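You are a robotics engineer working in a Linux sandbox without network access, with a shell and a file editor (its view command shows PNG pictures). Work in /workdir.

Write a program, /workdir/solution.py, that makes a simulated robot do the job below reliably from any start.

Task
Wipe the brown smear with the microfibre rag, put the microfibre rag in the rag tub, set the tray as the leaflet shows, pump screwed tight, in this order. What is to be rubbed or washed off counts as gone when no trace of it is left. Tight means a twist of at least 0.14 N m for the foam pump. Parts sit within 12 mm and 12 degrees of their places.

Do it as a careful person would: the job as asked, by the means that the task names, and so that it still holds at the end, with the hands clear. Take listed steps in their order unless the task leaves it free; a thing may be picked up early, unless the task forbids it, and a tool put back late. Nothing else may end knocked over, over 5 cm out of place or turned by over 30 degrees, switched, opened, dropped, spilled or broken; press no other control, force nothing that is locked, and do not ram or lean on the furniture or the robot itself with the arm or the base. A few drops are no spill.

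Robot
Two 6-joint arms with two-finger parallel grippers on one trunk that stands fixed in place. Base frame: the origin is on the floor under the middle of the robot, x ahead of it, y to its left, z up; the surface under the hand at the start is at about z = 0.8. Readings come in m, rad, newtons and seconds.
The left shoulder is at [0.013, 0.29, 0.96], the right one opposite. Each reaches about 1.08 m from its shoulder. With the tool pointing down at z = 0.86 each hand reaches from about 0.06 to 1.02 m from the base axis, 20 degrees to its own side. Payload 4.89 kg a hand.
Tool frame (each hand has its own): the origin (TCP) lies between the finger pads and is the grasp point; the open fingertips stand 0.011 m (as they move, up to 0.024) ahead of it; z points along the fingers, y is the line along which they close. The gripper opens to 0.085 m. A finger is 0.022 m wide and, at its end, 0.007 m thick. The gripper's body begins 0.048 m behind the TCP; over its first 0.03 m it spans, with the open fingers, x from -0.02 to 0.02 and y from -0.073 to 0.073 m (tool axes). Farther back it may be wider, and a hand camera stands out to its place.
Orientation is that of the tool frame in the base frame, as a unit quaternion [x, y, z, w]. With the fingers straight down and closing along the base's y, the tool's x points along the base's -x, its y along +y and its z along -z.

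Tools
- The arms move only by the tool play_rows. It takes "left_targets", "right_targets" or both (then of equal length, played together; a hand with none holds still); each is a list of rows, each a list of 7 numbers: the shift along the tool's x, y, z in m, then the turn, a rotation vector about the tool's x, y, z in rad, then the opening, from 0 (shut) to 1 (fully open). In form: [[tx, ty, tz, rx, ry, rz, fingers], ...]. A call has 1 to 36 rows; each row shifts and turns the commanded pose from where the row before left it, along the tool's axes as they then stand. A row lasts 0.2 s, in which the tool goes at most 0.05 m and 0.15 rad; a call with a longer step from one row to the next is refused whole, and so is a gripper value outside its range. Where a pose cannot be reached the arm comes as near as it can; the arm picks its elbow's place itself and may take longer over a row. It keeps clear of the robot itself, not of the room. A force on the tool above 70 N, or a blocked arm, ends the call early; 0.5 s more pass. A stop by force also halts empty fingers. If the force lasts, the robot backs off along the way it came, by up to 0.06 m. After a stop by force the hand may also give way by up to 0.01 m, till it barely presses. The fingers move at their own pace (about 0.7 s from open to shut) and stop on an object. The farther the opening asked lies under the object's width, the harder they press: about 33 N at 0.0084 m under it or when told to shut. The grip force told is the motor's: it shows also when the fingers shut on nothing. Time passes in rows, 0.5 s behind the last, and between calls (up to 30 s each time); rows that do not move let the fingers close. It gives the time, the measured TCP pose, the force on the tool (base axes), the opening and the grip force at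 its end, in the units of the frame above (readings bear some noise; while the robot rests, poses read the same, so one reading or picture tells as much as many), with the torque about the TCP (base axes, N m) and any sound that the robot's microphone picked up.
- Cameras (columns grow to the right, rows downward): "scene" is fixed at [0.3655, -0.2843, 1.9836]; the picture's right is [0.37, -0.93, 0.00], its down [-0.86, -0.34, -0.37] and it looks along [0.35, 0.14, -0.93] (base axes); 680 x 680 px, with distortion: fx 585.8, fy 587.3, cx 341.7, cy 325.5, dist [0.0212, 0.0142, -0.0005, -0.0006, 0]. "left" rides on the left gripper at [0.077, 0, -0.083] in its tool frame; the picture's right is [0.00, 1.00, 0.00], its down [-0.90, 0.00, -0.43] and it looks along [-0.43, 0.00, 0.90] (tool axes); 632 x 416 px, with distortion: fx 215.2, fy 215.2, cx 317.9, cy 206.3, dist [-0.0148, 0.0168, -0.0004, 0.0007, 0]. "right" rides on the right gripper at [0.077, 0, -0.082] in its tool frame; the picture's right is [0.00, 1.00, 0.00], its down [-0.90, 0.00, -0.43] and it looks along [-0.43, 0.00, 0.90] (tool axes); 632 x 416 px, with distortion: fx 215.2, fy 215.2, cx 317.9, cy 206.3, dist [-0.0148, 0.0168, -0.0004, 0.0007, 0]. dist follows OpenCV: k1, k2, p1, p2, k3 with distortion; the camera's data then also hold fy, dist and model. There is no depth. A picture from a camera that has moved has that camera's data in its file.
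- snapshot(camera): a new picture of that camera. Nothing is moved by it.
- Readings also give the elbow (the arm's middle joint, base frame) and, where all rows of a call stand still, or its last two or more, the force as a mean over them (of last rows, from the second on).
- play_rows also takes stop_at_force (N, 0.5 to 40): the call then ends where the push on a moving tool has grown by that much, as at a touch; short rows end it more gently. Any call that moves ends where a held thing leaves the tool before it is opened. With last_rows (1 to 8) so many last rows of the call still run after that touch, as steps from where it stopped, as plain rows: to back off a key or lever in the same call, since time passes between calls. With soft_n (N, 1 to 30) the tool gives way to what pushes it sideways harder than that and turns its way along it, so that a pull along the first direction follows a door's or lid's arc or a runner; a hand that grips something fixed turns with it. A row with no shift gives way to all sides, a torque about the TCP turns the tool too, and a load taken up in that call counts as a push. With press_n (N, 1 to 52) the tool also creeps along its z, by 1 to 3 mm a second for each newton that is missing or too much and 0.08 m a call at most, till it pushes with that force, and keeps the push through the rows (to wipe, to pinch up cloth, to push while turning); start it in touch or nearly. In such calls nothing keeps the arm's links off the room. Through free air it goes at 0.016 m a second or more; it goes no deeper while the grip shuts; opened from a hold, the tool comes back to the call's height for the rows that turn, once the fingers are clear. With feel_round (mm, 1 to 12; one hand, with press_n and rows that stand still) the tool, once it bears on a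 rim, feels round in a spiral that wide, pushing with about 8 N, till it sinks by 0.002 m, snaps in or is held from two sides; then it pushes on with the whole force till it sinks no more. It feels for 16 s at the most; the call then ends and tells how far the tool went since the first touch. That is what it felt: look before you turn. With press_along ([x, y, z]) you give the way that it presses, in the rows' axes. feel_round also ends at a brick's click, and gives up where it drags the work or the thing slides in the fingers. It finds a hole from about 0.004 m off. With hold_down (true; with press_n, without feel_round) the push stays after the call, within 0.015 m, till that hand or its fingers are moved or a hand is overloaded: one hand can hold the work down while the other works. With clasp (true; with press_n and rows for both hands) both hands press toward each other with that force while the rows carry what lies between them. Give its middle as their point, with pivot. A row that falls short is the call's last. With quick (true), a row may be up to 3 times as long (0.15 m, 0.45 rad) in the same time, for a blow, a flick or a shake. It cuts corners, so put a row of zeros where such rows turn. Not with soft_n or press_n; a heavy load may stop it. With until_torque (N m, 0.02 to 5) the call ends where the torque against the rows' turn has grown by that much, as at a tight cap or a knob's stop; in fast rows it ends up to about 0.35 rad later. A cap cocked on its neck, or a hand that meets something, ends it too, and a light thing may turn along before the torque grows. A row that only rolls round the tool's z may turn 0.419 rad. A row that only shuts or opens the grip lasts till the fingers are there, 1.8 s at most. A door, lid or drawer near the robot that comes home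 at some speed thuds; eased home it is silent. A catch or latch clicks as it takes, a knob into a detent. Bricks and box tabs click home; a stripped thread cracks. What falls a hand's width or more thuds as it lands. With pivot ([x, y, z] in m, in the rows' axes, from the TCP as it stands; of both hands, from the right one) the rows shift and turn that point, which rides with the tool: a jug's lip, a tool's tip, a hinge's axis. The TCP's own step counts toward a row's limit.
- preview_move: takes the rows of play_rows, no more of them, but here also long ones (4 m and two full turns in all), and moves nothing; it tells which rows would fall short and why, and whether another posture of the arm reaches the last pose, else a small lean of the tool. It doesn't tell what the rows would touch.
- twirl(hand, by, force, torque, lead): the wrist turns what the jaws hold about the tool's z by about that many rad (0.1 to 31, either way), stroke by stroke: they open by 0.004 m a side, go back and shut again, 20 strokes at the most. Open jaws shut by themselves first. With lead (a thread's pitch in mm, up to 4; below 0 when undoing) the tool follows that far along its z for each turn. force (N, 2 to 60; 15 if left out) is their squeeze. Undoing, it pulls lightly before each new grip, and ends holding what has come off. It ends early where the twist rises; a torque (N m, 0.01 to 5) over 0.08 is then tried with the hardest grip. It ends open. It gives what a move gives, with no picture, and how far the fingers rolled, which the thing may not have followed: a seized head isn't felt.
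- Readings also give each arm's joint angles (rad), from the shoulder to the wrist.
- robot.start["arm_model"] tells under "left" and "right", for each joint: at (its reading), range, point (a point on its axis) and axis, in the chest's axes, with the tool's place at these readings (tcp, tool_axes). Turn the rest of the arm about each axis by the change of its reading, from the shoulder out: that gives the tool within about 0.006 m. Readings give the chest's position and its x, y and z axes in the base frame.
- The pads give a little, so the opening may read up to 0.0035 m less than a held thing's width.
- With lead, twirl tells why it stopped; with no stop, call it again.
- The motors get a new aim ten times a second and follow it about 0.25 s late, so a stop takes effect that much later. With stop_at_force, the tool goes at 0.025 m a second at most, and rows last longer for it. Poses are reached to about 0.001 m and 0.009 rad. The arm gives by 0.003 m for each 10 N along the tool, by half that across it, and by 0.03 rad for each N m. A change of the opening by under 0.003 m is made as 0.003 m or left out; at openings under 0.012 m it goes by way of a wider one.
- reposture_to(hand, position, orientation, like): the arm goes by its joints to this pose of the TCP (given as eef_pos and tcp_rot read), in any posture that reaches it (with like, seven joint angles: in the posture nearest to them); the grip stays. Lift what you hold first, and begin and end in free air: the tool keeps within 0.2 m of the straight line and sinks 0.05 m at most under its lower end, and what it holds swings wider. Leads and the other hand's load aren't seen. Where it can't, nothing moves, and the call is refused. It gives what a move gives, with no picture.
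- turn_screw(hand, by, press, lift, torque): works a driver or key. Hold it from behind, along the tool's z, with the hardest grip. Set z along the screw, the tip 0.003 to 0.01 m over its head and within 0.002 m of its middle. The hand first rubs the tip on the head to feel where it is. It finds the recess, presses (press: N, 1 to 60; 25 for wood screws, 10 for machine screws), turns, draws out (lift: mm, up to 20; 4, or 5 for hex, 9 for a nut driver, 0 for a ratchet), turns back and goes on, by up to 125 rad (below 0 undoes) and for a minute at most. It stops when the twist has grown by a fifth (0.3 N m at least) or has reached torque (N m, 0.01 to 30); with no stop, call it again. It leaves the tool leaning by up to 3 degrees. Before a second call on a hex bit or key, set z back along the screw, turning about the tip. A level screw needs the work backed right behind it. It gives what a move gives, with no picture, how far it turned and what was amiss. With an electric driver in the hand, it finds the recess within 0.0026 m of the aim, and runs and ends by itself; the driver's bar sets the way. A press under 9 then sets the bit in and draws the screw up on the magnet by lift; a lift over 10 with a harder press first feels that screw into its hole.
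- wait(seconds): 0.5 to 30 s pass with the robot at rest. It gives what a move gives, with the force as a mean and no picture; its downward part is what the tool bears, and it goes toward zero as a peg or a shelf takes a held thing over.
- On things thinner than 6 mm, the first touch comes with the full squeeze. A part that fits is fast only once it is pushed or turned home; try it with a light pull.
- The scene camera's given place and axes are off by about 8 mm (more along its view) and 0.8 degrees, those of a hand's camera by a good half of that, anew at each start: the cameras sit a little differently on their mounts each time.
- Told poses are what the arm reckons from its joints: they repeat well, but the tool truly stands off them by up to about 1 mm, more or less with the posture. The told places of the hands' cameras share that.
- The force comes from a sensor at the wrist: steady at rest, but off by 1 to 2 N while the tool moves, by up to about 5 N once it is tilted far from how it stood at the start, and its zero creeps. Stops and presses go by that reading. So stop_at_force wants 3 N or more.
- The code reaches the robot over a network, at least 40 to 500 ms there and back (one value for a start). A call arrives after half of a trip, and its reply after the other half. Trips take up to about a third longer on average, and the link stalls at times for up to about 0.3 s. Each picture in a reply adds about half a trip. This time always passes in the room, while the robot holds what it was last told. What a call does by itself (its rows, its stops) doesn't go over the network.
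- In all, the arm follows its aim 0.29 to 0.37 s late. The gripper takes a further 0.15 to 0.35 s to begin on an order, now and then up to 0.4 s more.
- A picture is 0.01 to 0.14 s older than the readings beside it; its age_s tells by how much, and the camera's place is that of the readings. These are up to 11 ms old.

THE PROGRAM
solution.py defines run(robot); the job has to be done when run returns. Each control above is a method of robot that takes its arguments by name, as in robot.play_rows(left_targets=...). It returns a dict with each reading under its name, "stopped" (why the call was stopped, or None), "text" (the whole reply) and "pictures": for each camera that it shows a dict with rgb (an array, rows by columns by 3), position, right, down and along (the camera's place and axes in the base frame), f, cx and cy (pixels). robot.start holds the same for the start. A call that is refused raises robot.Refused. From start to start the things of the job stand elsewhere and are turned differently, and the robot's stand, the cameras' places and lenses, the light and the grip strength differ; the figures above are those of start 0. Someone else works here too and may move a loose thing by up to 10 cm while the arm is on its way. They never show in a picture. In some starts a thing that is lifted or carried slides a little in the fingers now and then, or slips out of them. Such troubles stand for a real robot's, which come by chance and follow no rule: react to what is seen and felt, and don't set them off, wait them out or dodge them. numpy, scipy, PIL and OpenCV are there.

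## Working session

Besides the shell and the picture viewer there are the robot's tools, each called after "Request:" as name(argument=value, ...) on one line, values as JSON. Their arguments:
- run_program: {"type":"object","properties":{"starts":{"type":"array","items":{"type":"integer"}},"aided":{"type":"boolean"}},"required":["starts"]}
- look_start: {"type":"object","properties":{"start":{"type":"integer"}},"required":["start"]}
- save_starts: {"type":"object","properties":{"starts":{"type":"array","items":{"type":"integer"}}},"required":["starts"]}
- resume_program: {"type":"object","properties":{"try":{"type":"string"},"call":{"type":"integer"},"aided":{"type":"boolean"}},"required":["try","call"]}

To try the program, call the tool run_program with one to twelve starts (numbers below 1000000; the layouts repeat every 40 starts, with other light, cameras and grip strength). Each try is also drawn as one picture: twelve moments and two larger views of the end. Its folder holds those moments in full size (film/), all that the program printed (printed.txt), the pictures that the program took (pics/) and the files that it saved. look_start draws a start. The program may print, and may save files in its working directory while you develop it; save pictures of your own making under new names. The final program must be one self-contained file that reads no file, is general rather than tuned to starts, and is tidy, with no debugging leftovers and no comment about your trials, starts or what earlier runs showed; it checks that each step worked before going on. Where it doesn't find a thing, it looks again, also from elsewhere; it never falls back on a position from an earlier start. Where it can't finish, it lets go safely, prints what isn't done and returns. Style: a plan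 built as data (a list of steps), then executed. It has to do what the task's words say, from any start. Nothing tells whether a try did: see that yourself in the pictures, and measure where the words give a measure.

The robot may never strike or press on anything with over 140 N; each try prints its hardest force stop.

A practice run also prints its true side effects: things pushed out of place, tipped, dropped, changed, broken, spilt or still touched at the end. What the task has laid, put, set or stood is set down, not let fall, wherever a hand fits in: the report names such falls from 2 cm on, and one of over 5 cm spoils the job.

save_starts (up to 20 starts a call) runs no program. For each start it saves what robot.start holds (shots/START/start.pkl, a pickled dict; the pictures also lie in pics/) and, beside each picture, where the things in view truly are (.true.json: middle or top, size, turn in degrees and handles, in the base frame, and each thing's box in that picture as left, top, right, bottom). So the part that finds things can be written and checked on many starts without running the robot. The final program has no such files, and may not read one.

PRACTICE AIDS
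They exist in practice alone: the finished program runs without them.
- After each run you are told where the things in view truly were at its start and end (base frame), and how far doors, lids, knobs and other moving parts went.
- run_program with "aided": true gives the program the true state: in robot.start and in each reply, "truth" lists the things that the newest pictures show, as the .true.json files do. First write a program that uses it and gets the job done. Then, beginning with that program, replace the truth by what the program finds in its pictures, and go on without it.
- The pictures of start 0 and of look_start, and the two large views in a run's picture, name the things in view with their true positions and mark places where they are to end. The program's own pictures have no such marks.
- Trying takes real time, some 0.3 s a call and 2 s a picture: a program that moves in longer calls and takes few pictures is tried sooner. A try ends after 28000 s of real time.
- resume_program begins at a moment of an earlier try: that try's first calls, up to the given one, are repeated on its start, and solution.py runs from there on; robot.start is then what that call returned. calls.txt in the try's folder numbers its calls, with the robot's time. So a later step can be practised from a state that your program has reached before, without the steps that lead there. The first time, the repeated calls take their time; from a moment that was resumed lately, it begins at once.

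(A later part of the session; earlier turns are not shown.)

```bash
cd /workdir && cat src/g_planning.py src/h_skills.py
```

```text
# ------------------------------------------------------------------ planning

STAND_OFF, LIFT, FINGER_ROOM = 0.085, 0.04, 0.0045
ANY_SIDE = np.radians(np.arange(0, 360, 15))
ENDS, SIDES = np.radians([0, 180]), np.radians([90, 270])
NO_LOAD = np.zeros((0, 4))
PARKED = {"left": shift(0.33, 0.25, 1.12) @ DOWN, "right": shift(0.36, -0.42, 1.12) @ DOWN}
PARKED_BALLS = {hand: Posture(hand, tool).balls(FULL_OPENING) for hand, tool in PARKED.items()}
COLLAR_GRIP, COLLAR_WIDTH, COLLAR_OPENING = shift(z=0.124) @ DOWN, 0.0366, 0.052


class Setback(Exception):
    """Something went wrong that another try may mend."""


class Grasps:
    """The ways to grip a kind of thing, as tool poses in its frame.

    Each grip gives its width, the turns about z that it allows, the height of the fingers'
    lowest corner, how far they reach past the thing's axis, and a cost.
    """

    def __init__(self, kind, squeeze, *grips):
        self.squeeze, found = squeeze, []
        for width, turns, low, bite, cost in grips:
            turn, tilt = (a.ravel() for a in np.meshgrid(turns, np.radians(np.arange(-110, 111, 10))))
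            height = low + bite * np.abs(np.cos(tilt)) + 0.011 * np.abs(np.sin(tilt))
            poses = shift(z=height) @ spin("z", turn) @ spin("y", tilt) @ DOWN @ shift(z=bite - fingertip(width))
            balls = apply(poses[:, None] @ shift(z=-np.linspace(0, 0.06, 7)), hand_balls(width + 2 * FINGER_ROOM))
            gaps = np.min([part.distance(balls.reshape(-1, 3)) for part in MODELS[kind].solids], axis=0)
            poses = poses[(gaps.reshape(balls.shape[:-1]) - BALL_RADII[:balls.shape[2]]).min((1, 2)) > 0.002]
            found.append((poses, np.full(len(poses), width), np.full(len(poses), cost)))
        self.poses, self.widths, self.costs = (np.concatenate(column) for column in zip(*found))


GRASPS = {
    "bottle": Grasps("bottle", .012, (.054, ANY_SIDE, .064, .01, 0), (.054, ANY_SIDE, .04, .012, .1)),
    "pump": Grasps("pump", .012, (COLLAR_WIDTH, ANY_SIDE, .09, .009, 0), (.0314, ANY_SIDE, .143, .006, 3)),
    "dish": Grasps("dish", .007, (.055, SIDES, .0035, .004, 0), (.078, ENDS, .0035, .004, .2)),
    "soap": Grasps("soap", .007, (.0376, SIDES, .0135, .003, 0), (.0596, ENDS, .0135, .003, .1)),
    "glass": Grasps("glass", .005, (.05, ANY_SIDE, .05, .012, 0)),
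    "cover": Grasps("cover", .004, (.058, ANY_SIDE, .0035, .004, 0)),
    "block": Grasps("block", .009, (.042, SIDES, .005, .006, 0)),
    **dict.fromkeys(("orange", "blue", "pink"), Grasps(
        "pink", .009, (.027, ANY_SIDE, .042, .012, 0), (.027, ANY_SIDE, .04, .005, .3)))}
STEADYING = Grasps("bottle", .012, *((.054, ANY_SIDE, low, .012, 0) for low in (.024, .032, .042)))

Transfer = namedtuple("Transfer", "cost hand grasp width goal")
NO_TRANSFER = Transfer(np.inf, None, None, None, None)


class Goal:
    """Where a thing is to go: any of some poses on a support or on the counter, `sink` deep within it."""

    def __init__(self, places, support=None, sink=0.0):
        self.places, self.support, self.sink, self.rise = places, support, sink, sink + 0.025

    @property
    def poses(self):
        return self.places if self.support is None else self.support.pose @ self.places

    def met_by(self, thing):
        misses = np.array([thing.model.error(thing.pose, where) for where in self.poses])
        return not thing.lost and (misses < [0.007, 0.135]).all(1).any()


def gazing(target, yaw, pitch, distance):
    """Tool poses whose camera sees a point, clear of the fingers, along `yaw` and `pitch` from straight down."""
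    eyes = pose(target) @ spin("z", yaw) @ spin("y", -pitch) @ shift(z=distance) @ DOWN
    return eyes @ spin("y", 0.22) @ shift(-0.077, 0, 0.083)


def strain(hand, *tools):
    """The cost of how near to its limits the arm comes in the given batches of poses."""
    ease = np.min([Posture(hand, batch).ease for batch in np.broadcast_arrays(*tools)], axis=0)
    return np.where(ease > 0, 1.5 * (1 - ease) ** 2, np.inf)


def station_strain(hand, tools, rise):
    """The cost of gripping or letting go in these poses, of standing off from them and of rising."""
    slant = lean(tools @ DOWN)
    return (strain(hand, tools, tools @ shift(z=-STAND_OFF), shift(z=rise) @ tools)
            + np.where(slant < 1.45, 0.6 * slant * (1 + slant), np.inf) + 0.4 * (-tools[..., 2, 0]).clip(0))


def crowding(gaps, room=0.015):
    """The cost of gaps to obstacles (the last axis) that are less than `room`."""
    return np.where(gaps.min(-1) > 0.001, np.sum((1 - gaps / room).clip(0) ** 2, -1), np.inf)


def apart(balls, others):
    """How far each set of one arm's balls stays from all the given sets of the other's."""
    big = BALL_RADII > 0.02
    gaps = cdist(balls[..., big, :].reshape(-1, 3), others[..., big, :].reshape(-1, 3))
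    gaps = (gaps.reshape(len(gaps), -1, big.sum()) - BALL_RADII[big]).min((1, 2))
    return (gaps.reshape(balls.shape[:-2] + (-1,)) - BALL_RADII[big]).min(-1)


class Planner:
    """Chooses grasps, resting places, viewpoints and ways that keep clear of the scene."""

    def __init__(self, scene, arms):
        self.scene, self.arms = scene, arms

    def gaps(self, hand, tools, width, but=()):
        """How far the arm would stay from the counter, the walls, each thing and, last, the other arm when parked."""
        balls = Posture(hand, tools).balls(width)
        return np.concatenate([self.scene.gaps(balls, 1.1 * BALL_RADII - 0.0007, but),
                               (apart(balls, PARKED_BALLS[other(hand)])[..., None] / 3 - 0.008).clip(max=FAR)], -1)

    def detour(self, hand, tools):
        """The cost of getting from where the hand is to these poses."""
        here = self.arms.tool(hand)
        return (0.15 * np.abs(Posture(hand, tools).roll - Posture(hand, here).roll)
                + norm(tools[..., :3, 3] - here[:3, 3]))

    def station_crowding(self, hand, tools, widths, rise, but, support=None):
        """The cost of what the hand comes near to at a grasp. It may come close to what the thing rests on."""
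        rooms = [0.004, 0.015, 0.015, *(0.004 if thing in (support, self.scene["tray"]) else 0.015
                                        for thing in self.scene.known(but)), 0.015]
        opened = tools[:, None] @ shift(z=-np.array([0, 0.02, 0.05, STAND_OFF]))
        shut = shift(z=[0, rise / 2, rise]) @ tools[:, None]
        widths = np.minimum(widths[:, None] + np.repeat([2 * FINGER_ROOM, 0], [4, 3]), FULL_OPENING)
        return 2 * crowding(self.gaps(hand, np.concatenate([opened, shut], 1), widths, but).min(1), np.array(rooms))

    def transfer(self, thing, start, goal):
        """The cheapest way to take a thing from a pose to a goal in a single grasp."""
        grasps, goals, best = GRASPS[thing.kind], goal.poses, NO_TRANSFER
        for hand in HANDS:
            picks = start @ grasps.poses
            first = grasps.costs + station_strain(hand, picks, LIFT) + 0.3 * self.detour(hand, picks)
            usable = np.flatnonzero(first < best.cost)
            places = goals[:, None] @ grasps.poses[usable]
            costs = first[usable] + station_strain(hand, places, goal.rise)
            costs += 0.05 * np.abs(Posture(hand, places).roll - Posture(hand, picks[usable]).roll)
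            live = costs.min(0) < best.cost
            if not live.any():
                continue
            costs[:, live] += self.station_crowding(hand, picks[usable[live]], grasps.widths[usable[live]], LIFT, [thing])
            order = np.argsort(costs.ravel())
            for chunk in np.split(order, range(150, 1501, 150))[:-1]:
                place, k = np.unravel_index(chunk[costs.ravel()[chunk] < best.cost], costs.shape)
                if len(k):
                    widths = grasps.widths[usable[k]]
                    totals = costs[place, k] + self.station_crowding(
                        hand, places[place, k], widths, goal.rise, [thing, *thing.riders], goal.support)
                    n = totals.argmin()
                    if totals[n] < best.cost:
                        best = Transfer(totals[n], hand, grasps.poses[usable[k[n]]], widths[n], goal)
        return best

    def placement(self, hand, thing, goal):
        """Which of a goal's poses the held thing is best brought to."""
        tools = goal.poses @ inverse(thing.pose) @ self.arms.tool(hand)
        widths = np.full(len(tools), self.arms.width(hand))
        costs = (station_strain(hand, tools, goal.rise) + self.detour(hand, tools)
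                 + self.station_crowding(hand, tools, widths, goal.rise, [thing, *thing.riders], goal.support))
        if np.isinf(costs.min()):
            raise Setback(f"{thing} cannot be set down there as it is held")
        return costs.argmin()

    def free_spots(self, thing, towards, count):
        """Roomy points of the counter near a given one, well away from the smear and from each other."""
        spots = GRID[::8, ::8].reshape(-1, 2)
        spots = spots[self.scene.on_counter(spots, thing.model.reach + 0.03) & (spots[:, 0] > 0.4)]
        size = thing.model.reach if thing.kind in ("pump", "block") or not thing.upright else 0.03
        room = self.scene.gaps(np.c_[spots, np.full(len(spots), COUNTER + 0.02)][:, None], size + 0.04, [thing])
        costs = norm(spots - towards[:2]) + 0.5 * crowding(room[:, 1:] + 0.025, 0.06).clip(max=20)
        costs += 9.0 * (cdist(spots, self.scene.smear[::10]) < RAG_SWEEP + size + 0.01).any(1)
        for _ in range(count):
            spot = spots[costs.argmin()]
            costs += norm(spots - spot) < 0.12
            yield spot

    def resting_poses(self, thing, spot, turns):
        """Poses of the thing on a spot of the counter: upright if it is, or else in any way that it can lie."""
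        rests = thing.model.rests[1:] if thing.kind == "pump" else thing.model.rests[:1 if thing.upright else None]
        poses = (spin("z", np.linspace(0, 2 * np.pi, turns, endpoint=False))[:, None] @ rests).reshape(-1, 4, 4)
        return pose((np.r_[spot, 0] - thing.model.middle(poses)) * [1, 1, 0] + COUNTER * UP) @ poses

    def relay(self, thing, goal):
        """The cheapest transfer to a resting place from which the goal can be reached, costed with that."""
        best = NO_TRANSFER
        for spot in self.free_spots(thing, (thing.middle + 2 * goal.poses[0, :3, 3]) / 3 * [0.7, 1, 1], 2):
            for rest in self.resting_poses(thing, spot, 8 if thing.model.symmetry else 1):
                first = self.transfer(thing, thing.pose, Goal(rest[None]))
                if first.cost < best.cost:
                    cost = first.cost + self.transfer(thing, rest, goal).cost
                    best = first._replace(cost=cost) if cost < best.cost else best
        return best

    def opening(self, hand, tool, width):
        """The opening with which the fingers best keep clear of a thing and its neighbours."""
        widths = np.minimum(width + 2 * np.linspace(0.013, FINGER_ROOM, 5), FULL_OPENING)
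        tools = np.broadcast_to(tool @ shift(z=-np.array([0, 0.02, 0.05])), (5, 3, 4, 4))
        return widths[np.argmin(np.sum((1 - self.gaps(hand, tools, widths[:, None]).min(1) / 0.012).clip(0) ** 2, -1))]

    def stance(self, hand, points, width, yaws=ANY_SIDE):
        """The cost and the orientation, leaning as little as may be, that best bring the tool to all the points."""
        yaw, tilt, side = (a.ravel() for a in np.meshgrid(yaws, np.radians([0, 8, 16, 24, 32]), ANY_SIDE[::3]))
        turns = pose(turn=tilt[:, None] * SPOKES[(side / ROUND[1]).round().astype(int)]) @ spin("z", yaw) @ DOWN
        tools = pose(points) @ turns[:, None]
        costs = (strain(hand, tools, shift(z=0.16) @ tools).max(1) + 4 * tilt ** 2 + 12 * turns[:, 2, 1] ** 2
                 + crowding(self.gaps(hand, tools, width)[..., 1:].min(1), 0.03) + self.detour(hand, tools[:, 0]))
        return costs.min(), turns[costs.argmin()]

    def steadying(self, bottle):
        """The cost, the hand and the tool pose that best steady a bottle while the other hand screws the pump on."""
        def profile(balls):
            return np.stack([norm(balls[..., :2] - bottle[:2, 3]), balls[..., 2]], -1).reshape(-1, 2)

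        but, options = [self.scene["bottle"], self.scene["pump"]], []
        above = bottle @ shift(z=0.017) @ spin("z", ANY_SIDE[::2]) @ COLLAR_GRIP
        swept = apply(shift(z=[0, 0.015, 0.03, 0.05]) @ above[0], hand_balls(COLLAR_OPENING))
        radii = BALL_RADII[:swept.shape[1]]
        for hand in HANDS:
            driver, tools = other(hand), bottle @ STEADYING.poses
            costs = (station_strain(hand, tools, 0.0) + strain(driver, above, shift(z=LIFT) @ above).min()
                     + crowding(self.gaps(driver, above, COLLAR_OPENING, but).min(0))
                     + self.station_crowding(hand, tools, STEADYING.widths, 0.0, but))
            balls = Posture(hand, tools).balls(0.054)
            between_arms = apart(balls, Posture(driver, above).balls(COLLAR_OPENING))
            between_hands = (cdist(profile(balls), profile(swept)) - np.tile(radii, len(swept))).min(1)
            between_hands = (between_hands.reshape(len(tools), -1) - BALL_RADII).min(1)
            costs += 3 * crowding(np.c_[between_arms - 0.02, 3 * between_hands - 0.01], 0.05)
            options.append((costs.min(), hand, tools[costs.argmin()]))
        return min(options, key=lambda option: option[0])

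    def viewpoint(self, hands, target, sides, pitch, distance, but=()):
        """A hand and a tool pose whose camera sees a point from about one of the given sides and this pitch."""
        side, slope, far, flip = (a.ravel() for a in np.meshgrid(
            ANY_SIDE, pitch + np.array([-0.17, 0, 0.17]), distance + np.array([0, 0.06, 0.12]), ENDS))
        tools = gazing(target, side + np.pi - flip, slope * np.cos(flip), far)
        eyes = apply(tools, np.array([[0.077, 0, -0.083]]))
        sight = target + (eyes - target) * np.linspace(0.05, 0.6, 12)[:, None]
        costs = (np.abs(wrap(side[:, None] - sides)).min(1) ** 2 + 4 * (slope - pitch) ** 2 + 4 * (far - distance)
                 + 2.0 * (self.scene.gaps(sight, 0.004, but)[:, 3:].min(-1) < 0))
        options = []
        for hand in hands:
            totals = (costs + strain(hand, tools) + self.detour(hand, tools)
                      + crowding(self.gaps(hand, tools, FULL_OPENING) - 0.012, 0.025))
            if len(hands) == 1:
                totals += crowding(apart(Posture(hand, tools).balls(FULL_OPENING), self.arms.balls(other(hand)))[:, None] - 0.05, 0.05)
            options.append((totals.min(), hand, tools[totals.argmin()]))
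        cost, hand, tool = min(options, key=lambda option: option[0])
        if np.isinf(cost):
            raise Setback("no camera can be brought there")
        return hand, tool

    def ways(self, hand, start, end, count):
        """Random ways that rise, cross in a bow while the tool turns, and sink."""
        low = min(start[2, 3], end[2, 3])
        height = low + np.where(np.arange(count) < 16, 0.02 * np.arange(count), RANDOM.uniform(0, 0.3, count))
        wild = np.arange(count)[:, None] >= 16
        share = np.linspace(0, 1, 25)
        places = start[:3, 3] + share[:, None] * (end - start)[:3, 3] + np.zeros((count, 1, 3))
        places[..., :2] += (4 * share * (1 - share))[:, None] * (wild * RANDOM.normal(size=(count, 2)) * 0.09)[:, None]
        places[..., 2] = height[:, None].clip(start[2, 3]) * (1 - share) + height[:, None].clip(end[2, 3]) * share
        *_, z, w = Rotation.from_matrix((end @ inverse(start))[:3, :3]).as_quat()
        unrolled = Posture(hand, start).roll - Posture(hand, end).roll
        yaw = unrolled + wrap(2 * np.arctan2(z, w) - unrolled)
        progress = share ** np.exp(wild * RANDOM.normal(size=(count, 1)) * 0.3)
        rest = turn_of(inverse(start) @ spin("z", -yaw) @ end)
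        crossing = spin("z", progress * yaw) @ start @ pose(turn=progress[..., None] * rest)
        crossing[..., :3, 3] = places
        legs = np.linspace(0, 1, 4, endpoint=False)[:, None, None]
        return np.concatenate([start + legs * (crossing[:, :1] - start), crossing,
                               end + legs[::-1] * (crossing[:, -1:] - end)], 1)

    def route(self, hand, end, load=NO_LOAD, but=()):
        """Poses, one row apart, that take the tool and its load (balls in its frame) clear of all to a pose."""
        start, width = self.arms.tool(hand), max(self.arms.opening[hand], min(self.arms.width(hand), FULL_OPENING))
        radii = np.r_[BALL_RADII, load[:, 3]]
        for count in (50, 200, 200):
            ways = self.ways(hand, start, end, count)
            posture = Posture(hand, ways)
            balls = posture.balls(width)
            gaps = np.concatenate([self.scene.gaps(np.concatenate([balls, apply(ways, load[:, :3])], -2), radii, but),
                                   apart(balls, self.arms.balls(other(hand)))[..., None] / 2], -1)
            least = np.minimum(gaps[:, :1], gaps[:, -1:]).clip(max=0.012) - 0.003
            free = ((gaps > least).all((1, 2)) & (posture.ease > posture.ease[0, 0].clip(max=0) - 0.1).all(1)
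                    & (np.abs(np.diff(posture.roll)) < 1.5).all(1))
            lengths = norm(np.diff(ways[..., :3, 3], axis=1)) + 0.1 * np.abs(np.diff(posture.roll))
            heights = ways[:, 1:, 2, 3] - COUNTER
            burden = (1 + 60 * np.sum((1 - gaps[:, 1:] / 0.033).clip(0) ** 2, -1) + (1 - posture.ease[:, 1:]) ** 2
                      + (20 * (heights - heights.min()) if len(load) else 40 * (0.14 - heights).clip(0)))
            costs = np.where(free, np.sum(lengths * burden, 1), np.inf)
            if free.any():
                way = ways[costs.argmin()]
                legs = [paced(leg, pace)[1:] for leg, pace in ((way[:5], 0.022), (way[4:-4], ROW_SHIFT), (way[-5:], 0.022))
                        if not np.allclose(leg[0], leg[-1], atol=1e-4)]
                return np.concatenate([way[:1], *legs])
        raise Setback(f"no free way for the {hand} hand")


# ------------------------------------------------------------------ skills

HANGING_RAG = np.array([(0, 0, .04, .045)] + [(x, y, .075, .03) for x in (-.04, .04) for y in (-.025, .025)])
SWEEP = [np.array([x, y, COUNTER]) for x, y in (
    (.6, -.3), (.9, -.3), (.9, -.6), (.6, -.65), (.4, -.35), (.6, .1), (.9, .1), (.85, .35), (.5, .3))]
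TOUCH, COSTLY, RELAY_COST = 4.0, 3.5, 1.5
DITHERS = 0.002 * np.array([(0, 0), (1, 0), (-1, 0), (0, 1), (0, -1), (1, 1), (-1, -1), (1, -1), (-1, 1)])


def near(first, second, distance, angle):
    step = inverse(first) @ second
    return norm(step[:3, 3]) < distance and norm(turn_of(step)) < angle


class Worker:
    """Looking, taking, carrying and setting down, each checked as it is done.

    One hand works at a time: `hand` holds the thing `held` in the pose `grip`, or the rag.
    """

    def __init__(self, robot, kinds):
        self.arms, self.scene = Arms(robot), Scene(kinds)
        self.planner = Planner(self.scene, self.arms)
        self.hand = self.held = self.grip = self.origin = None
        self.has_rag = False

    def carried(self, hand):
        return [self.held, *self.held.riders] if self.held and hand == self.hand else []

    def after_move(self, stopped):
        """Keep track of what is held. Passes on why the move was stopped."""
        thing, slipped = self.held, "left the tool" in (stopped or "")
        if thing:
            thing.move_to(self.arms.tool(self.hand) @ self.grip)
            if slipped or not self.arms.grips(self.hand):
                thing.move_to(thing.model.grounded(thing.pose, COUNTER))
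                thing.lost, self.held = True, None
                raise Setback(f"{thing} has slipped out of the fingers")
        if self.has_rag and (slipped or self.arms.width(self.hand) < 0.0012):
            self.has_rag = False
            raise Setback("the rag has slipped out of the fingers")
        return stopped

    def go(self, hand, *targets, **options):
        return self.after_move(self.arms.go(hand, *targets, **options))

    def travel(self, hand, end):
        """Take a hand, with what it holds, through free air to a pose."""
        carried = self.carried(hand)
        shells = [apply(inverse(self.arms.tool(hand)) @ thing.pose, thing.model.shell) for thing in carried]
        load = np.vstack([HANGING_RAG if self.has_rag and hand == self.hand else NO_LOAD]
                         + [np.c_[shell, np.zeros(len(shell))] for shell in shells])
        if near(self.arms.tool(hand), end, 0.002, 0.02):
            return
        stopped = self.after_move(self.arms.follow(hand, self.planner.route(hand, end, load, carried)))
        if stopped or not near(self.arms.tool(hand), end, 0.015, 0.06):
            raise Setback(f"the {hand} hand did not get where it should ({stopped})")

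    def make_way_for(self, hand):
        self.travel(other(hand), PARKED[other(hand)])

    def look(self, hand):
        view = self.arms.view(hand)
        self.scene.review(view, but=self.carried(self.hand))
        return view

    def inspect(self, target, sides=ANY_SIDE, pitch=0.15, distance=0.3, but=()):
        """Bring a free hand's camera to look at a point."""
        busy = self.held or self.has_rag
        hand, tool = self.planner.viewpoint([other(self.hand)] if busy else HANDS, target, sides, pitch, distance, but)
        if not busy:
            self.make_way_for(hand)
        self.travel(hand, tool)
        return self.look(hand)

    def find(self, thing):
        """Look for a lost thing, first round where it was and then all over the counter."""
        views = []
        for k, spot in enumerate(([] if thing.pose is None else [thing.middle] * 3) + SWEEP):
            views = views[-1:] + [self.inspect(spot, np.pi + 2.1 * k, 0.5, 0.22 if k < 2 else 0.3, [thing])]
            if not thing.lost or (k or thing.kind != "pump") and self.scene.locate(thing, views, tumbled=True):
                return
        raise Setback(f"{thing} is nowhere to be seen")

    def read_label(self, thing):
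        """Look at a labelled thing from the side till it is clear which way it faces."""
        for k in range(3):
            if not thing.model.label or not thing.upright or thing.lost or front_of(thing.votes)[1] < 0.06:
                return
            edges = heading(-thing.pose[:3, 0]) + np.array([-1, 1]) * (LABEL_SPAN + 0.5 * k)
            self.scene.track(thing, self.inspect(thing.middle, edges, 0.8, 0.2, [thing]))

    def approach(self, thing, transfer):
        """Stand off from a grasp and look. Says whether the thing is as the grasp was planned for."""
        hand, tool = transfer.hand, thing.pose @ transfer.grasp
        self.make_way_for(hand)
        self.arms.opening[hand] = self.planner.opening(hand, tool, transfer.width)
        self.travel(hand, tool @ shift(z=-STAND_OFF))
        return self.scene.track(thing, self.look(hand)) and near(tool, thing.pose @ transfer.grasp, 0.008, 0.1)

    def close_on(self, hand, thing, tool, width, squeeze):
        """Advance from the stand-off and grip a thing, or back off again if it is not there."""
        self.arms.go(hand, tool @ shift(z=-STAND_OFF), tool @ shift(z=-0.065), pace=0.02)
        trouble = self.arms.go(hand, tool, pace=0.005, stop_at_force=TOUCH)
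        opening = self.arms.opening[hand]
        if not trouble:
            self.arms.set_fingers(hand, width - squeeze)
            if self.arms.grips(hand) and abs(self.arms.width(hand) - width) < 0.005:
                return
            trouble = f"the fingers stand {self.arms.width(hand):.4f} m apart"
        self.withdraw(hand, opening)
        raise Setback(f"{thing} was not gripped: {trouble}")

    def withdraw(self, hand, opening):
        self.arms.set_fingers(hand, opening)
        self.arms.go(hand, self.arms.tool(hand) @ shift(z=-STAND_OFF), pace=0.025)

    def take(self, thing, transfer):
        hand = transfer.hand
        self.close_on(hand, thing, thing.pose @ transfer.grasp, transfer.width, GRASPS[thing.kind].squeeze)
        self.hand, self.held, self.grip = hand, thing, inverse(transfer.grasp)
        self.origin = thing.pose
        for support in self.scene.known():
            support.riders = [rider for rider in support.riders if rider is not thing]
        self.go(hand, shift(z=LIFT) @ self.arms.tool(hand), pace=0.015)
        self.check_grip(self.look(hand))

    def check_grip(self, view):
        """Measure how the held thing sits in the fingers."""
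        self.scene.track_in_hand(self.held, view)
        self.grip = inverse(view.tool) @ self.held.pose

    def hover(self, goal):
        """Bring the held thing over a goal as both are seen from there. Gives the pose it is to sink to."""
        hand, thing = self.hand, self.held
        for _ in range(4):
            place = self.planner.placement(hand, thing, goal)
            self.travel(hand, shift(z=goal.rise) @ goal.poses[place] @ inverse(self.grip))
            view = self.look(hand)
            self.check_grip(view)
            if goal.support and not self.scene.track(goal.support, view):
                raise Setback(f"{goal.support} is not where it was")
            if near(shift(z=goal.rise) @ goal.poses[place], thing.pose, 0.01, 0.1):
                return goal.poses[place]
        raise Setback(f"{thing} does not stay still in the fingers")

    def put(self, goal):
        """Lower the held thing till it bears, and let go if it has gone all the way down."""
        hand, thing = self.hand, self.held
        for dither in DITHERS:
            where = self.hover(goal)
            tool = shift(*dither) @ where @ inverse(self.grip)
            self.go(hand, shift(z=goal.rise - 0.005) @ tool, shift(z=goal.sink + 0.008) @ tool, pace=0.012)
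            self.go(hand, shift(z=-0.008) @ tool, pace=0.002 + goal.sink / 40, stop_at_force=TOUCH)
            if thing.pose[2, 3] - where[2, 3] < 0.006:
                break
            print(f"{thing} has caught {thing.pose[2, 3] - where[2, 3]:.3f} m above its place")
            self.go(hand, shift(z=goal.rise) @ tool, pace=0.015)
        else:
            raise Setback(f"{thing} will not go down into its place")
        thing.move_to(where)
        self.held = None
        if goal.support:
            goal.support.riders.append(thing)
        self.withdraw(hand, self.planner.opening(hand, self.arms.tool(hand), self.arms.width(hand)))
        self.scene.track(thing, self.look(hand))

    def bring(self, thing, goal):
        """Bring a thing to a goal, by way of a resting place where one grasp cannot do it."""
        for _ in range(8):
            for needed in (goal.support, thing):
                if needed and needed.lost:
                    self.find(needed)
            self.read_label(thing)
            if goal.met_by(thing):
                return
            transfer = self.planner.transfer(thing, thing.pose, goal)
            if transfer.cost > COSTLY:
                relay = self.planner.relay(thing, goal)
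                transfer = relay if relay.cost + RELAY_COST < transfer.cost else transfer
            if np.isinf(transfer.cost):
                raise Setback(f"there is no way to grip {thing}")
            if self.approach(thing, transfer):
                self.take(thing, transfer)
                self.put(transfer.goal)
        raise Setback(f"{thing} does not end up in its place")

    def aside(self, thing, count=1):
        """A goal on the free counter near a thing."""
        return Goal(np.concatenate([self.planner.resting_poses(thing, spot, 24 if self.held else 8)
                                    for spot in self.planner.free_spots(thing, thing.middle, count)]))

    def drag(self, thing, way):
        """Draw the tray or the tub over the counter, with the fingers inside its leading wall."""
        start, ahead = thing.middle, way / norm(way)
        points = thing.pose[:3, 3] + 0.034 * UP + np.arange(0, 0.2, 0.001)[:, None] * ahead
        gaps = thing.model.solids[0].distance(apply(inverse(thing.pose), points - 0.02 * UP))
        first, last = points[np.argmax(gaps < 0.028)], points[np.argmax(gaps < 0.011)] + way
        cost, turn, hand = min((self.planner.stance(hand, [first], 0.03, heading(way) + ENDS) + (hand,) for hand in HANDS),
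                               key=lambda option: option[0])
        if np.isinf(cost):
            raise Setback(f"there is no way to reach into {thing}")
        self.make_way_for(hand)
        self.arms.opening[hand] = 0.03
        self.travel(hand, pose(first + 0.06 * UP) @ turn)
        if self.scene.track(thing, self.look(hand)) and norm(thing.middle - start) < 0.008:
            if not self.go(hand, pose(first) @ turn, pace=0.005, stop_at_force=TOUCH):
                self.go(hand, pose(last) @ turn, pace=0.005, stop_at_force=15)
                thing.move_to(pose(way + self.arms.tool(hand)[:3, 3] - last) @ thing.pose)
            self.go(hand, pose(0.1 * UP - 0.01 * ahead) @ self.arms.tool(hand), pace=0.02)
            self.scene.track(thing, self.look(hand))
        return thing.middle - start
```

```bash
cd /workdir && python mk.py dev STOP_ON_FAIL=0 && cat wrap.py mk.py o.sh
```

```text
2132 lines


# ================================================================== DEV WRAPPER
import copy, builtins, pickle, time, traceback
_LOG, _EV, _N, _T = [], [], [0], [0.0]
_OUT = open('out.txt', 'w')
def print(*a): builtins.print(f"[{_N[0]} {_T[0]:.0f}s]", *a, flush=True, file=_OUT)
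class _Spy:
    def __init__(s, robot): s._r = robot; s.start = robot.start; s.Refused = robot.Refused
    def __getattr__(s, name):
        f = getattr(s._r, name)
        def g(**kw):
            o = f(**kw); _N[0] += 1; _T[0] = o.get('time', _T[0])
            _LOG.append(dict(n=_N[0], name=name, kw=kw, reply={k: v for k, v in o.items() if k != 'pictures'},
                             cam={h: {k: v for k, v in c.items() if k != 'rgb'} for h, c in (o.get('pictures') or {}).items()}))
            if o.get('stopped') and not ({'stop_at_force', 'until_torque'} & set(kw)): print('STOPPED', o['stopped'])
            return o
        return g
def _state(job):
    sc = job.scene
    return dict(n=_N[0], things={k: dict(pose=t.pose, lost=t.lost, riders=[r.name for r in t.riders], votes=t.votes) for k, t in sc.things.items()},
                low=sc.low.copy(), high=sc.high.copy(), smear=sc.smear, opening=dict(job.arms.opening),
                cams={h: dict(mount=c.mount, told_mount=c.told_mount, counter_colour=c.counter_colour) for h, c in job.arms.cameras.items()},
                job={k: (v.name if isinstance(v, Thing) else copy.deepcopy(v)) for k, v in vars(job).items() if k not in ('arms', 'scene', 'planner')})
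def _restore(job, st):
    sc = job.scene
    for k, d in st['things'].items():
        t = sc[k]; t.pose, t.lost, t.votes, t.riders = d['pose'], d['lost'], d['votes'], [sc[r] for r in d['riders']]
    sc.low, sc.high, sc.smear = st['low'], st['high'], st['smear']; job.arms.opening = dict(st['opening'])
    for k, v in st['job'].items(): setattr(job, k, sc[v] if k == 'held' and v else v)
def _spy_method(cls, name):
    f = getattr(cls, name)
    def g(self, thing, *a, **k):
        before = _state(_JOB[0]); out = f(self, thing, *a, **k)
        _EV.append(dict(what=name, n=_N[0], thing=thing.name, state=before, after=thing.pose, out=out, votes=thing.votes)); return out
    setattr(cls, name, g)
_JOB = []
for _m in ('track', 'track_in_hand', 'locate'): _spy_method(Scene, _m)
_view = Arms.view
def _view2(self, hand):
    v = _view(self, hand); _EV.append(dict(what='view', n=_N[0], hand=hand, state=_state(_JOB[0]))); return v
Arms.view = _view2
_take = Worker.take
def _take2(self, thing, tr):
    t = thing.pose @ tr.grasp
    print(f"take {thing.name} {tr.hand} cost {tr.cost:.2f} w {tr.width} tilt {np.degrees(lean(t @ DOWN)):.0f} roll {Posture(tr.hand, t).roll:.1f} to {tr.goal.support}"); return _take(self, thing, tr)
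Worker.take = _take2
def run(robot):
    spy = _Spy(robot)
    if RESUME:
        old = pickle.load(open(f'/workdir/runs/{RESUME[0]}/log.pkl', 'rb')); spy.start = {}
        for l in old['log']:
            if l['n'] <= dict(old['steps'])[RESUME[1]]['n']: spy.start.update(l['reply'])
    else: _LOG.append(dict(n=0, name='start', kw={}, reply={k: v for k, v in robot.start.items() if k != 'pictures'}, cam={}))
    job = Job(spy); _JOB.append(job); steps = []; first = 0; t0 = time.time(); c0 = time.process_time()
    if RESUME:
        old = pickle.load(open(f'/workdir/runs/{RESUME[0]}/log.pkl', 'rb')); first = RESUME[1]; st = dict(old['steps'])[first]
        _restore(job, st); _N[0] = st['n']
        for h in HANDS:
            l = [l for l in old['log'] if h in l['cam']][0]; r = [k for k in old['log'] if k['n'] == l['n'] - 1][0]['reply']
            c = job.arms.cameras[h] = Camera(dict(l['cam'][h], rgb=np.zeros((416, 632, 3))), pose(r[h + '_eef_pos'], Rotation.from_quat(r[h + '_tcp_rot']).as_rotvec()))
            vars(c).update(st['cams'][h])
        _LOG.extend(l for l in old['log'] if l['n'] <= st['n']); steps = [s for s in old['steps'] if s[0] < first]
    def dump(): pickle.dump(dict(log=_LOG, ev=_EV, steps=steps, end=_state(job), resume=RESUME), open('log.pkl', 'wb'))
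    try:
        bad = []
        for k, step in list(enumerate(PLAN))[first:LAST]:
            steps.append((k, _state(job)))
            if not carry_out(job, step):
                bad.append(step.purpose)
                if STOP_ON_FAIL or k == 0: break
            dump()
        steps.append((k + 1, _state(job)))
        if EXTRA: exec(EXTRA, globals(), dict(job=job, robot=spy))
        print('NOT DONE', bad, 'real', round(time.time() - t0), 'cpu', round(time.process_time() - c0))
    except Exception:
        print(traceback.format_exc()); builtins.print('CRASH', traceback.format_exc().splitlines()[-1])
    try: dump()
    except Exception as e: builtins.print('dump failed', e)
"""python mk.py final | python mk.py dev [LAST=n] [RESUME=('014_start0',3)] [STOP_ON_FAIL=0] [EXTRA=@file]"""
import sys,dev
src=dev.source()
if sys.argv[1]=='dev':
    o=dict(LAST='None',RESUME='None',STOP_ON_FAIL='1',EXTRA='None'); o.update(a.split('=',1) for a in sys.argv[2:])
    if o['EXTRA'].startswith('@'): o['EXTRA']=repr(open(o['EXTRA'][1:]).read())
    src+='\n'+''.join(f'{k} = {v}\n' for k,v in o.items())+open('/workdir/wrap.py').read()
open('/workdir/solution.py','w').write(src); compile(src,'solution.py','exec'); print(len(src.splitlines()),'lines')
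#!/bin/bash
# compact view of out.txt: o.sh run starts...
r=$1; shift
for s in "$@"; do echo "== $s"; grep -v "done: " runs/${r}_start$s/out.txt | sed -e 's/ miniature//g; s/setback //; s/the //g; s/ cost / c/; s/ w 0[.0-9]* tilt / t/; s/ roll / r/; s/ to \(tray\|None\|block\|dish\|bottle\|left glass\|right glass\)$/>\1/' | awk '{k=$0; sub(/^\[[^]]*\] /,"",k); if(k==p){n++} else {if(n)printf " x%d",n+1; n=0; printf "%s%s",(NR>1?"; ":""),$0}; p=k} END{print ""}' | sed -e 's/ [0-9]*s\]/]/g' | cut -c1-${W:-2500}; done
```

Request:
run_program(starts=[0,4,5,3], aided=true)

```text
start 0: the program ran to its end; ended at 597 s after 286 calls; force stops 0; side effects: wt cover1 is still touched; picture: runs/018_start0/film.png
truly, at the start (base frame, m): microfibre rag middle [0.696, -0.151, 0.807], its own corners [[0.589, -0.116, 0.805], [0.586, -0.128, 0.808], [0.782, -0.091, 0.807], [0.786, -0.089, 0.805]], 53% lying open; brown smear middle [0.678, 0.135, 0.8], turned -90.0 degrees; tub top [0.733, 0.368, 0.804], turned -75.0 degrees; guest tray middle [0.7, -0.151, 0.812], turned -89.0 degrees; foam wash bottle middle [0.959, -0.454, 0.862], turned -127.0 degrees; miniature block middle [0.699, -0.393, 0.812], turned -114.0 degrees; body lotion miniature middle [1.042, -0.546, 0.841], turned -170.0 degrees; mouth rinse miniature middle [0.891, -0.455, 0.841], turned 96.0 degrees; face gel miniature middle [0.521, -0.405, 0.841], turned 45.0 degrees; tooth glass middle [0.884, 0.131, 0.843], turned -58.0 degrees; glass cover middle [0.793, 0.135, 0.808], turned -66.0 degrees; tooth glass middle [0.99, 0.126, 0.843], turned 9.0 degrees; glass cover middle [0.687, 0.145, 0.808], turned -147.0 degrees; china dish middle [0.696, -0.541, 0.808], turned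 92.0 degrees; guest soap middle [0.724, -0.677, 0.811], turned 68.0 degrees; foam pump middle [0.802, -0.525, 0.811], turned -30.0 degrees
truly, at the end (base frame, m): microfibre rag middle [0.735, 0.367, 0.816], its own corners [[0.688, 0.367, 0.805], [0.66, 0.315, 0.808], [0.734, 0.437, 0.806], [0.747, 0.44, 0.805]], 33% lying open; tub top [0.733, 0.368, 0.804], turned -75.0 degrees; guest tray middle [0.7, -0.151, 0.812], turned -88.0 degrees; foam wash bottle middle [0.783, -0.147, 0.866], turned -90.0 degrees; miniature block middle [0.699, -0.393, 0.812], turned -114.0 degrees; body lotion miniature middle [1.042, -0.546, 0.841], turned -170.0 degrees; mouth rinse miniature middle [0.891, -0.455, 0.841], turned 96.0 degrees; face gel miniature middle [0.521, -0.405, 0.841], turned 45.0 degrees; tooth glass middle [0.72, -0.239, 0.847], turned -93.0 degrees; glass cover middle [0.719, -0.239, 0.884], turned -116.0 degrees; tooth glass middle [0.716, -0.061, 0.847], turned -2.0 degrees; glass cover middle [0.715, -0.059, 0.922], turned -168.0 degrees; china dish middle [0.699, -0.151, 0.812], turned 92.0 degrees; guest soap middle [0.699, -0.151, 0.819], turned 91.0 degrees; foam pump middle [0.775, -0.147, 0.904], turned -88.0 degrees; tray leaflet middle [1.048, -0.188, 0.933], turned -88.0 degrees

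start 4: the program ran to its end; ended at 940 s after 392 calls; force stops 0; side effects: none; picture: runs/018_start4/film.png
truly, at the start (base frame, m): microfibre rag middle [0.64, -0.086, 0.807], its own corners [[0.537, -0.043, 0.805], [0.533, -0.055, 0.808], [0.731, -0.033, 0.807], [0.735, -0.031, 0.805]], 53% lying open; brown smear middle [0.578, 0.185, 0.8], turned -90.0 degrees; tub top [0.64, 0.397, 0.804], turned -92.0 degrees; guest tray middle [0.644, -0.087, 0.812], turned -93.0 degrees; foam wash bottle middle [0.667, -0.492, 0.862], turned 81.0 degrees; miniature block middle [0.396, -0.418, 0.812], turned -16.0 degrees; body lotion miniature middle [0.871, -0.495, 0.841], turned -75.0 degrees; mouth rinse miniature middle [0.562, -0.569, 0.841], turned -107.0 degrees; face gel miniature middle [0.889, -0.329, 0.841], turned -83.0 degrees; tooth glass middle [0.756, 0.159, 0.843], turned 94.0 degrees; glass cover middle [0.644, 0.155, 0.808], turned 146.0 degrees; tooth glass middle [0.934, 0.204, 0.843], turned -78.0 degrees; glass cover middle [0.63, 0.255, 0.808], turned -179.0 degrees; china dish middle [0.418, -0.549, 0.808], turned -29.0 degrees; guest soap middle [0.627, -0.285, 0.811], turned -7.0 degrees; foam pump middle [0.666, -0.361, 0.811], turned -122.0 degrees
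truly, at the end (base frame, m): microfibre rag middle [0.64, 0.386, 0.818], its own corners [[0.637, 0.341, 0.805], [0.651, 0.348, 0.807], [0.597, 0.34, 0.807], [0.601, 0.365, 0.806]], 30% lying open; guest tray middle [0.644, -0.087, 0.812], turned -93.0 degrees; foam wash bottle middle [0.726, -0.086, 0.866], turned -93.0 degrees; miniature block middle [0.567, -0.082, 0.816], turned 88.0 degrees; body lotion miniature middle [0.568, -0.042, 0.85], turned -89.0 degrees; mouth rinse miniature middle [0.568, -0.081, 0.85], turned -88.0 degrees; face gel miniature middle [0.566, -0.121, 0.85], turned -98.0 degrees; tooth glass middle [0.659, -0.177, 0.847], turned 72.0 degrees; glass cover middle [0.66, -0.176, 0.884], turned 144.0 degrees; tooth glass middle [0.663, -0.001, 0.847], turned 12.0 degrees; glass cover middle [0.669, 0.002, 0.888], turned 173.0 degrees; china dish middle [0.459, -0.612, 0.808], turned -28.0 degrees; guest soap middle [0.627, -0.285, 0.811], turned -7.0 degrees; foam pump middle [0.718, -0.086, 0.904], turned -92.0 degrees

start 5: the program ran to its end; ended at 667 s after 294 calls; force stops 0; side effects: wt cover0 is still touched; picture: runs/018_start5/film.png
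truly, at the start (base frame, m): microfibre rag middle [0.552, -0.109, 0.807], its own corners [[0.445, -0.075, 0.805], [0.442, -0.088, 0.808], [0.637, -0.047, 0.807], [0.641, -0.045, 0.805]], 53% lying open; brown smear middle [0.578, 0.185, 0.8], turned -90.0 degrees; tub top [0.742, 0.39, 0.804], turned -98.0 degrees; guest tray middle [0.556, -0.109, 0.812], turned -88.0 degrees; foam wash bottle middle [0.926, -0.409, 0.862], turned 95.0 degrees; miniature block middle [0.479, -0.411, 0.812], turned -97.0 degrees; body lotion miniature middle [0.645, -0.505, 0.841], turned -68.0 degrees; mouth rinse miniature middle [0.756, -0.447, 0.841], turned -99.0 degrees; face gel miniature middle [0.759, -0.544, 0.841], turned 140.0 degrees; tooth glass middle [0.794, 0.123, 0.843], turned -15.0 degrees; glass cover middle [0.559, 0.149, 0.808], turned -16.0 degrees; tooth glass middle [0.858, 0.229, 0.843], turned -53.0 degrees; glass cover middle [0.677, 0.138, 0.808], turned 136.0 degrees; china dish middle [0.608, -0.335, 0.808], turned 137.0 degrees; guest soap middle [0.912, -0.54, 0.811], turned -58.0 degrees; foam pump middle [0.631, -0.564, 0.811], turned -91.0 degrees
truly, at the end (base frame, m): microfibre rag middle [0.738, 0.403, 0.818], its own corners [[0.707, 0.457, 0.805], [0.678, 0.44, 0.805], [0.742, 0.457, 0.807], [0.741, 0.442, 0.805]], 29% lying open; tub top [0.742, 0.39, 0.804], turned -98.0 degrees; guest tray middle [0.556, -0.108, 0.812], turned -87.0 degrees; foam wash bottle middle [0.64, -0.106, 0.866], turned -91.0 degrees; miniature block middle [0.479, -0.411, 0.812], turned -97.0 degrees; body lotion miniature middle [0.645, -0.505, 0.841], turned -68.0 degrees; mouth rinse miniature middle [0.756, -0.447, 0.841], turned -99.0 degrees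; face gel miniature middle [0.76, -0.544, 0.841], turned 143.0 degrees; tooth glass middle [0.577, -0.197, 0.847], turned -38.0 degrees; glass cover middle [0.573, -0.194, 0.922], turned -40.0 degrees; tooth glass middle [0.57, -0.02, 0.847], turned -78.0 degrees; glass cover middle [0.774, 0.006, 0.808], turned 120.0 degrees; china dish middle [0.556, -0.109, 0.812], turned -87.0 degrees; guest soap middle [0.558, -0.108, 0.819], turned -86.0 degrees; foam pump middle [0.637, -0.099, 0.904], turned -158.0 degrees; pump stand middle [0.773, -0.335, 0.851], turned -90.0 degrees

start 3: the program ran to its end; ended at 768 s after 346 calls; force stops 0; side effects: none; picture: runs/018_start3/film.png
truly, at the start (base frame, m): microfibre rag middle [0.631, 0.087, 0.807], its own corners [[0.536, 0.146, 0.805], [0.53, 0.135, 0.808], [0.729, 0.125, 0.807], [0.733, 0.126, 0.805]], 53% lying open; brown smear middle [0.678, 0.285, 0.8], turned -90.0 degrees; tub top [0.724, 0.477, 0.804], turned -89.0 degrees; guest tray middle [0.635, 0.086, 0.812], turned -102.0 degrees; foam wash bottle middle [0.7, -0.457, 0.862], turned -80.0 degrees; miniature block middle [0.614, -0.232, 0.812], turned 7.0 degrees; body lotion miniature middle [0.774, -0.169, 0.841], turned 100.0 degrees; mouth rinse miniature middle [0.684, -0.368, 0.841], turned -101.0 degrees; face gel miniature middle [0.967, -0.333, 0.841], turned -12.0 degrees; tooth glass middle [1.037, 0.301, 0.843], turned 113.0 degrees; glass cover middle [0.813, 0.324, 0.808], turned 8.0 degrees; tooth glass middle [0.909, 0.321, 0.843], turned -77.0 degrees; glass cover middle [0.878, 0.129, 0.808], turned -83.0 degrees; china dish middle [0.468, -0.346, 0.808], turned 116.0 degrees; guest soap middle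 [0.9, -0.443, 0.811], turned -115.0 degrees; foam pump middle [0.799, -0.322, 0.817], turned 176.0 degrees
truly, at the end (base frame, m): microfibre rag middle [0.724, 0.476, 0.82], its own corners [[0.752, 0.43, 0.806], [0.771, 0.444, 0.809], [0.686, 0.42, 0.81], [0.695, 0.42, 0.805]], 26% lying open; tub top [0.723, 0.481, 0.804], turned -90.0 degrees; guest tray middle [0.633, 0.087, 0.812], turned -101.0 degrees; foam wash bottle middle [0.714, 0.071, 0.866], turned -101.0 degrees; miniature block middle [0.556, 0.102, 0.816], turned 79.0 degrees; body lotion miniature middle [0.564, 0.141, 0.85], turned -99.0 degrees; mouth rinse miniature middle [0.556, 0.102, 0.85], turned -101.0 degrees; face gel miniature middle [0.548, 0.063, 0.85], turned -101.0 degrees; tooth glass middle [0.666, 0.17, 0.847], turned 98.0 degrees; glass cover middle [0.634, -0.003, 0.884], turned -17.0 degrees; tooth glass middle [0.634, -0.003, 0.847], turned -105.0 degrees; glass cover middle [0.666, 0.169, 0.884], turned -85.0 degrees; china dish middle [0.632, 0.087, 0.812], turned 79.0 degrees; guest soap middle [0.633, 0.086, 0.819], turned -99.0 degrees; foam pump middle [0.707, 0.072, 0.904], turned -101.0 degrees
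```

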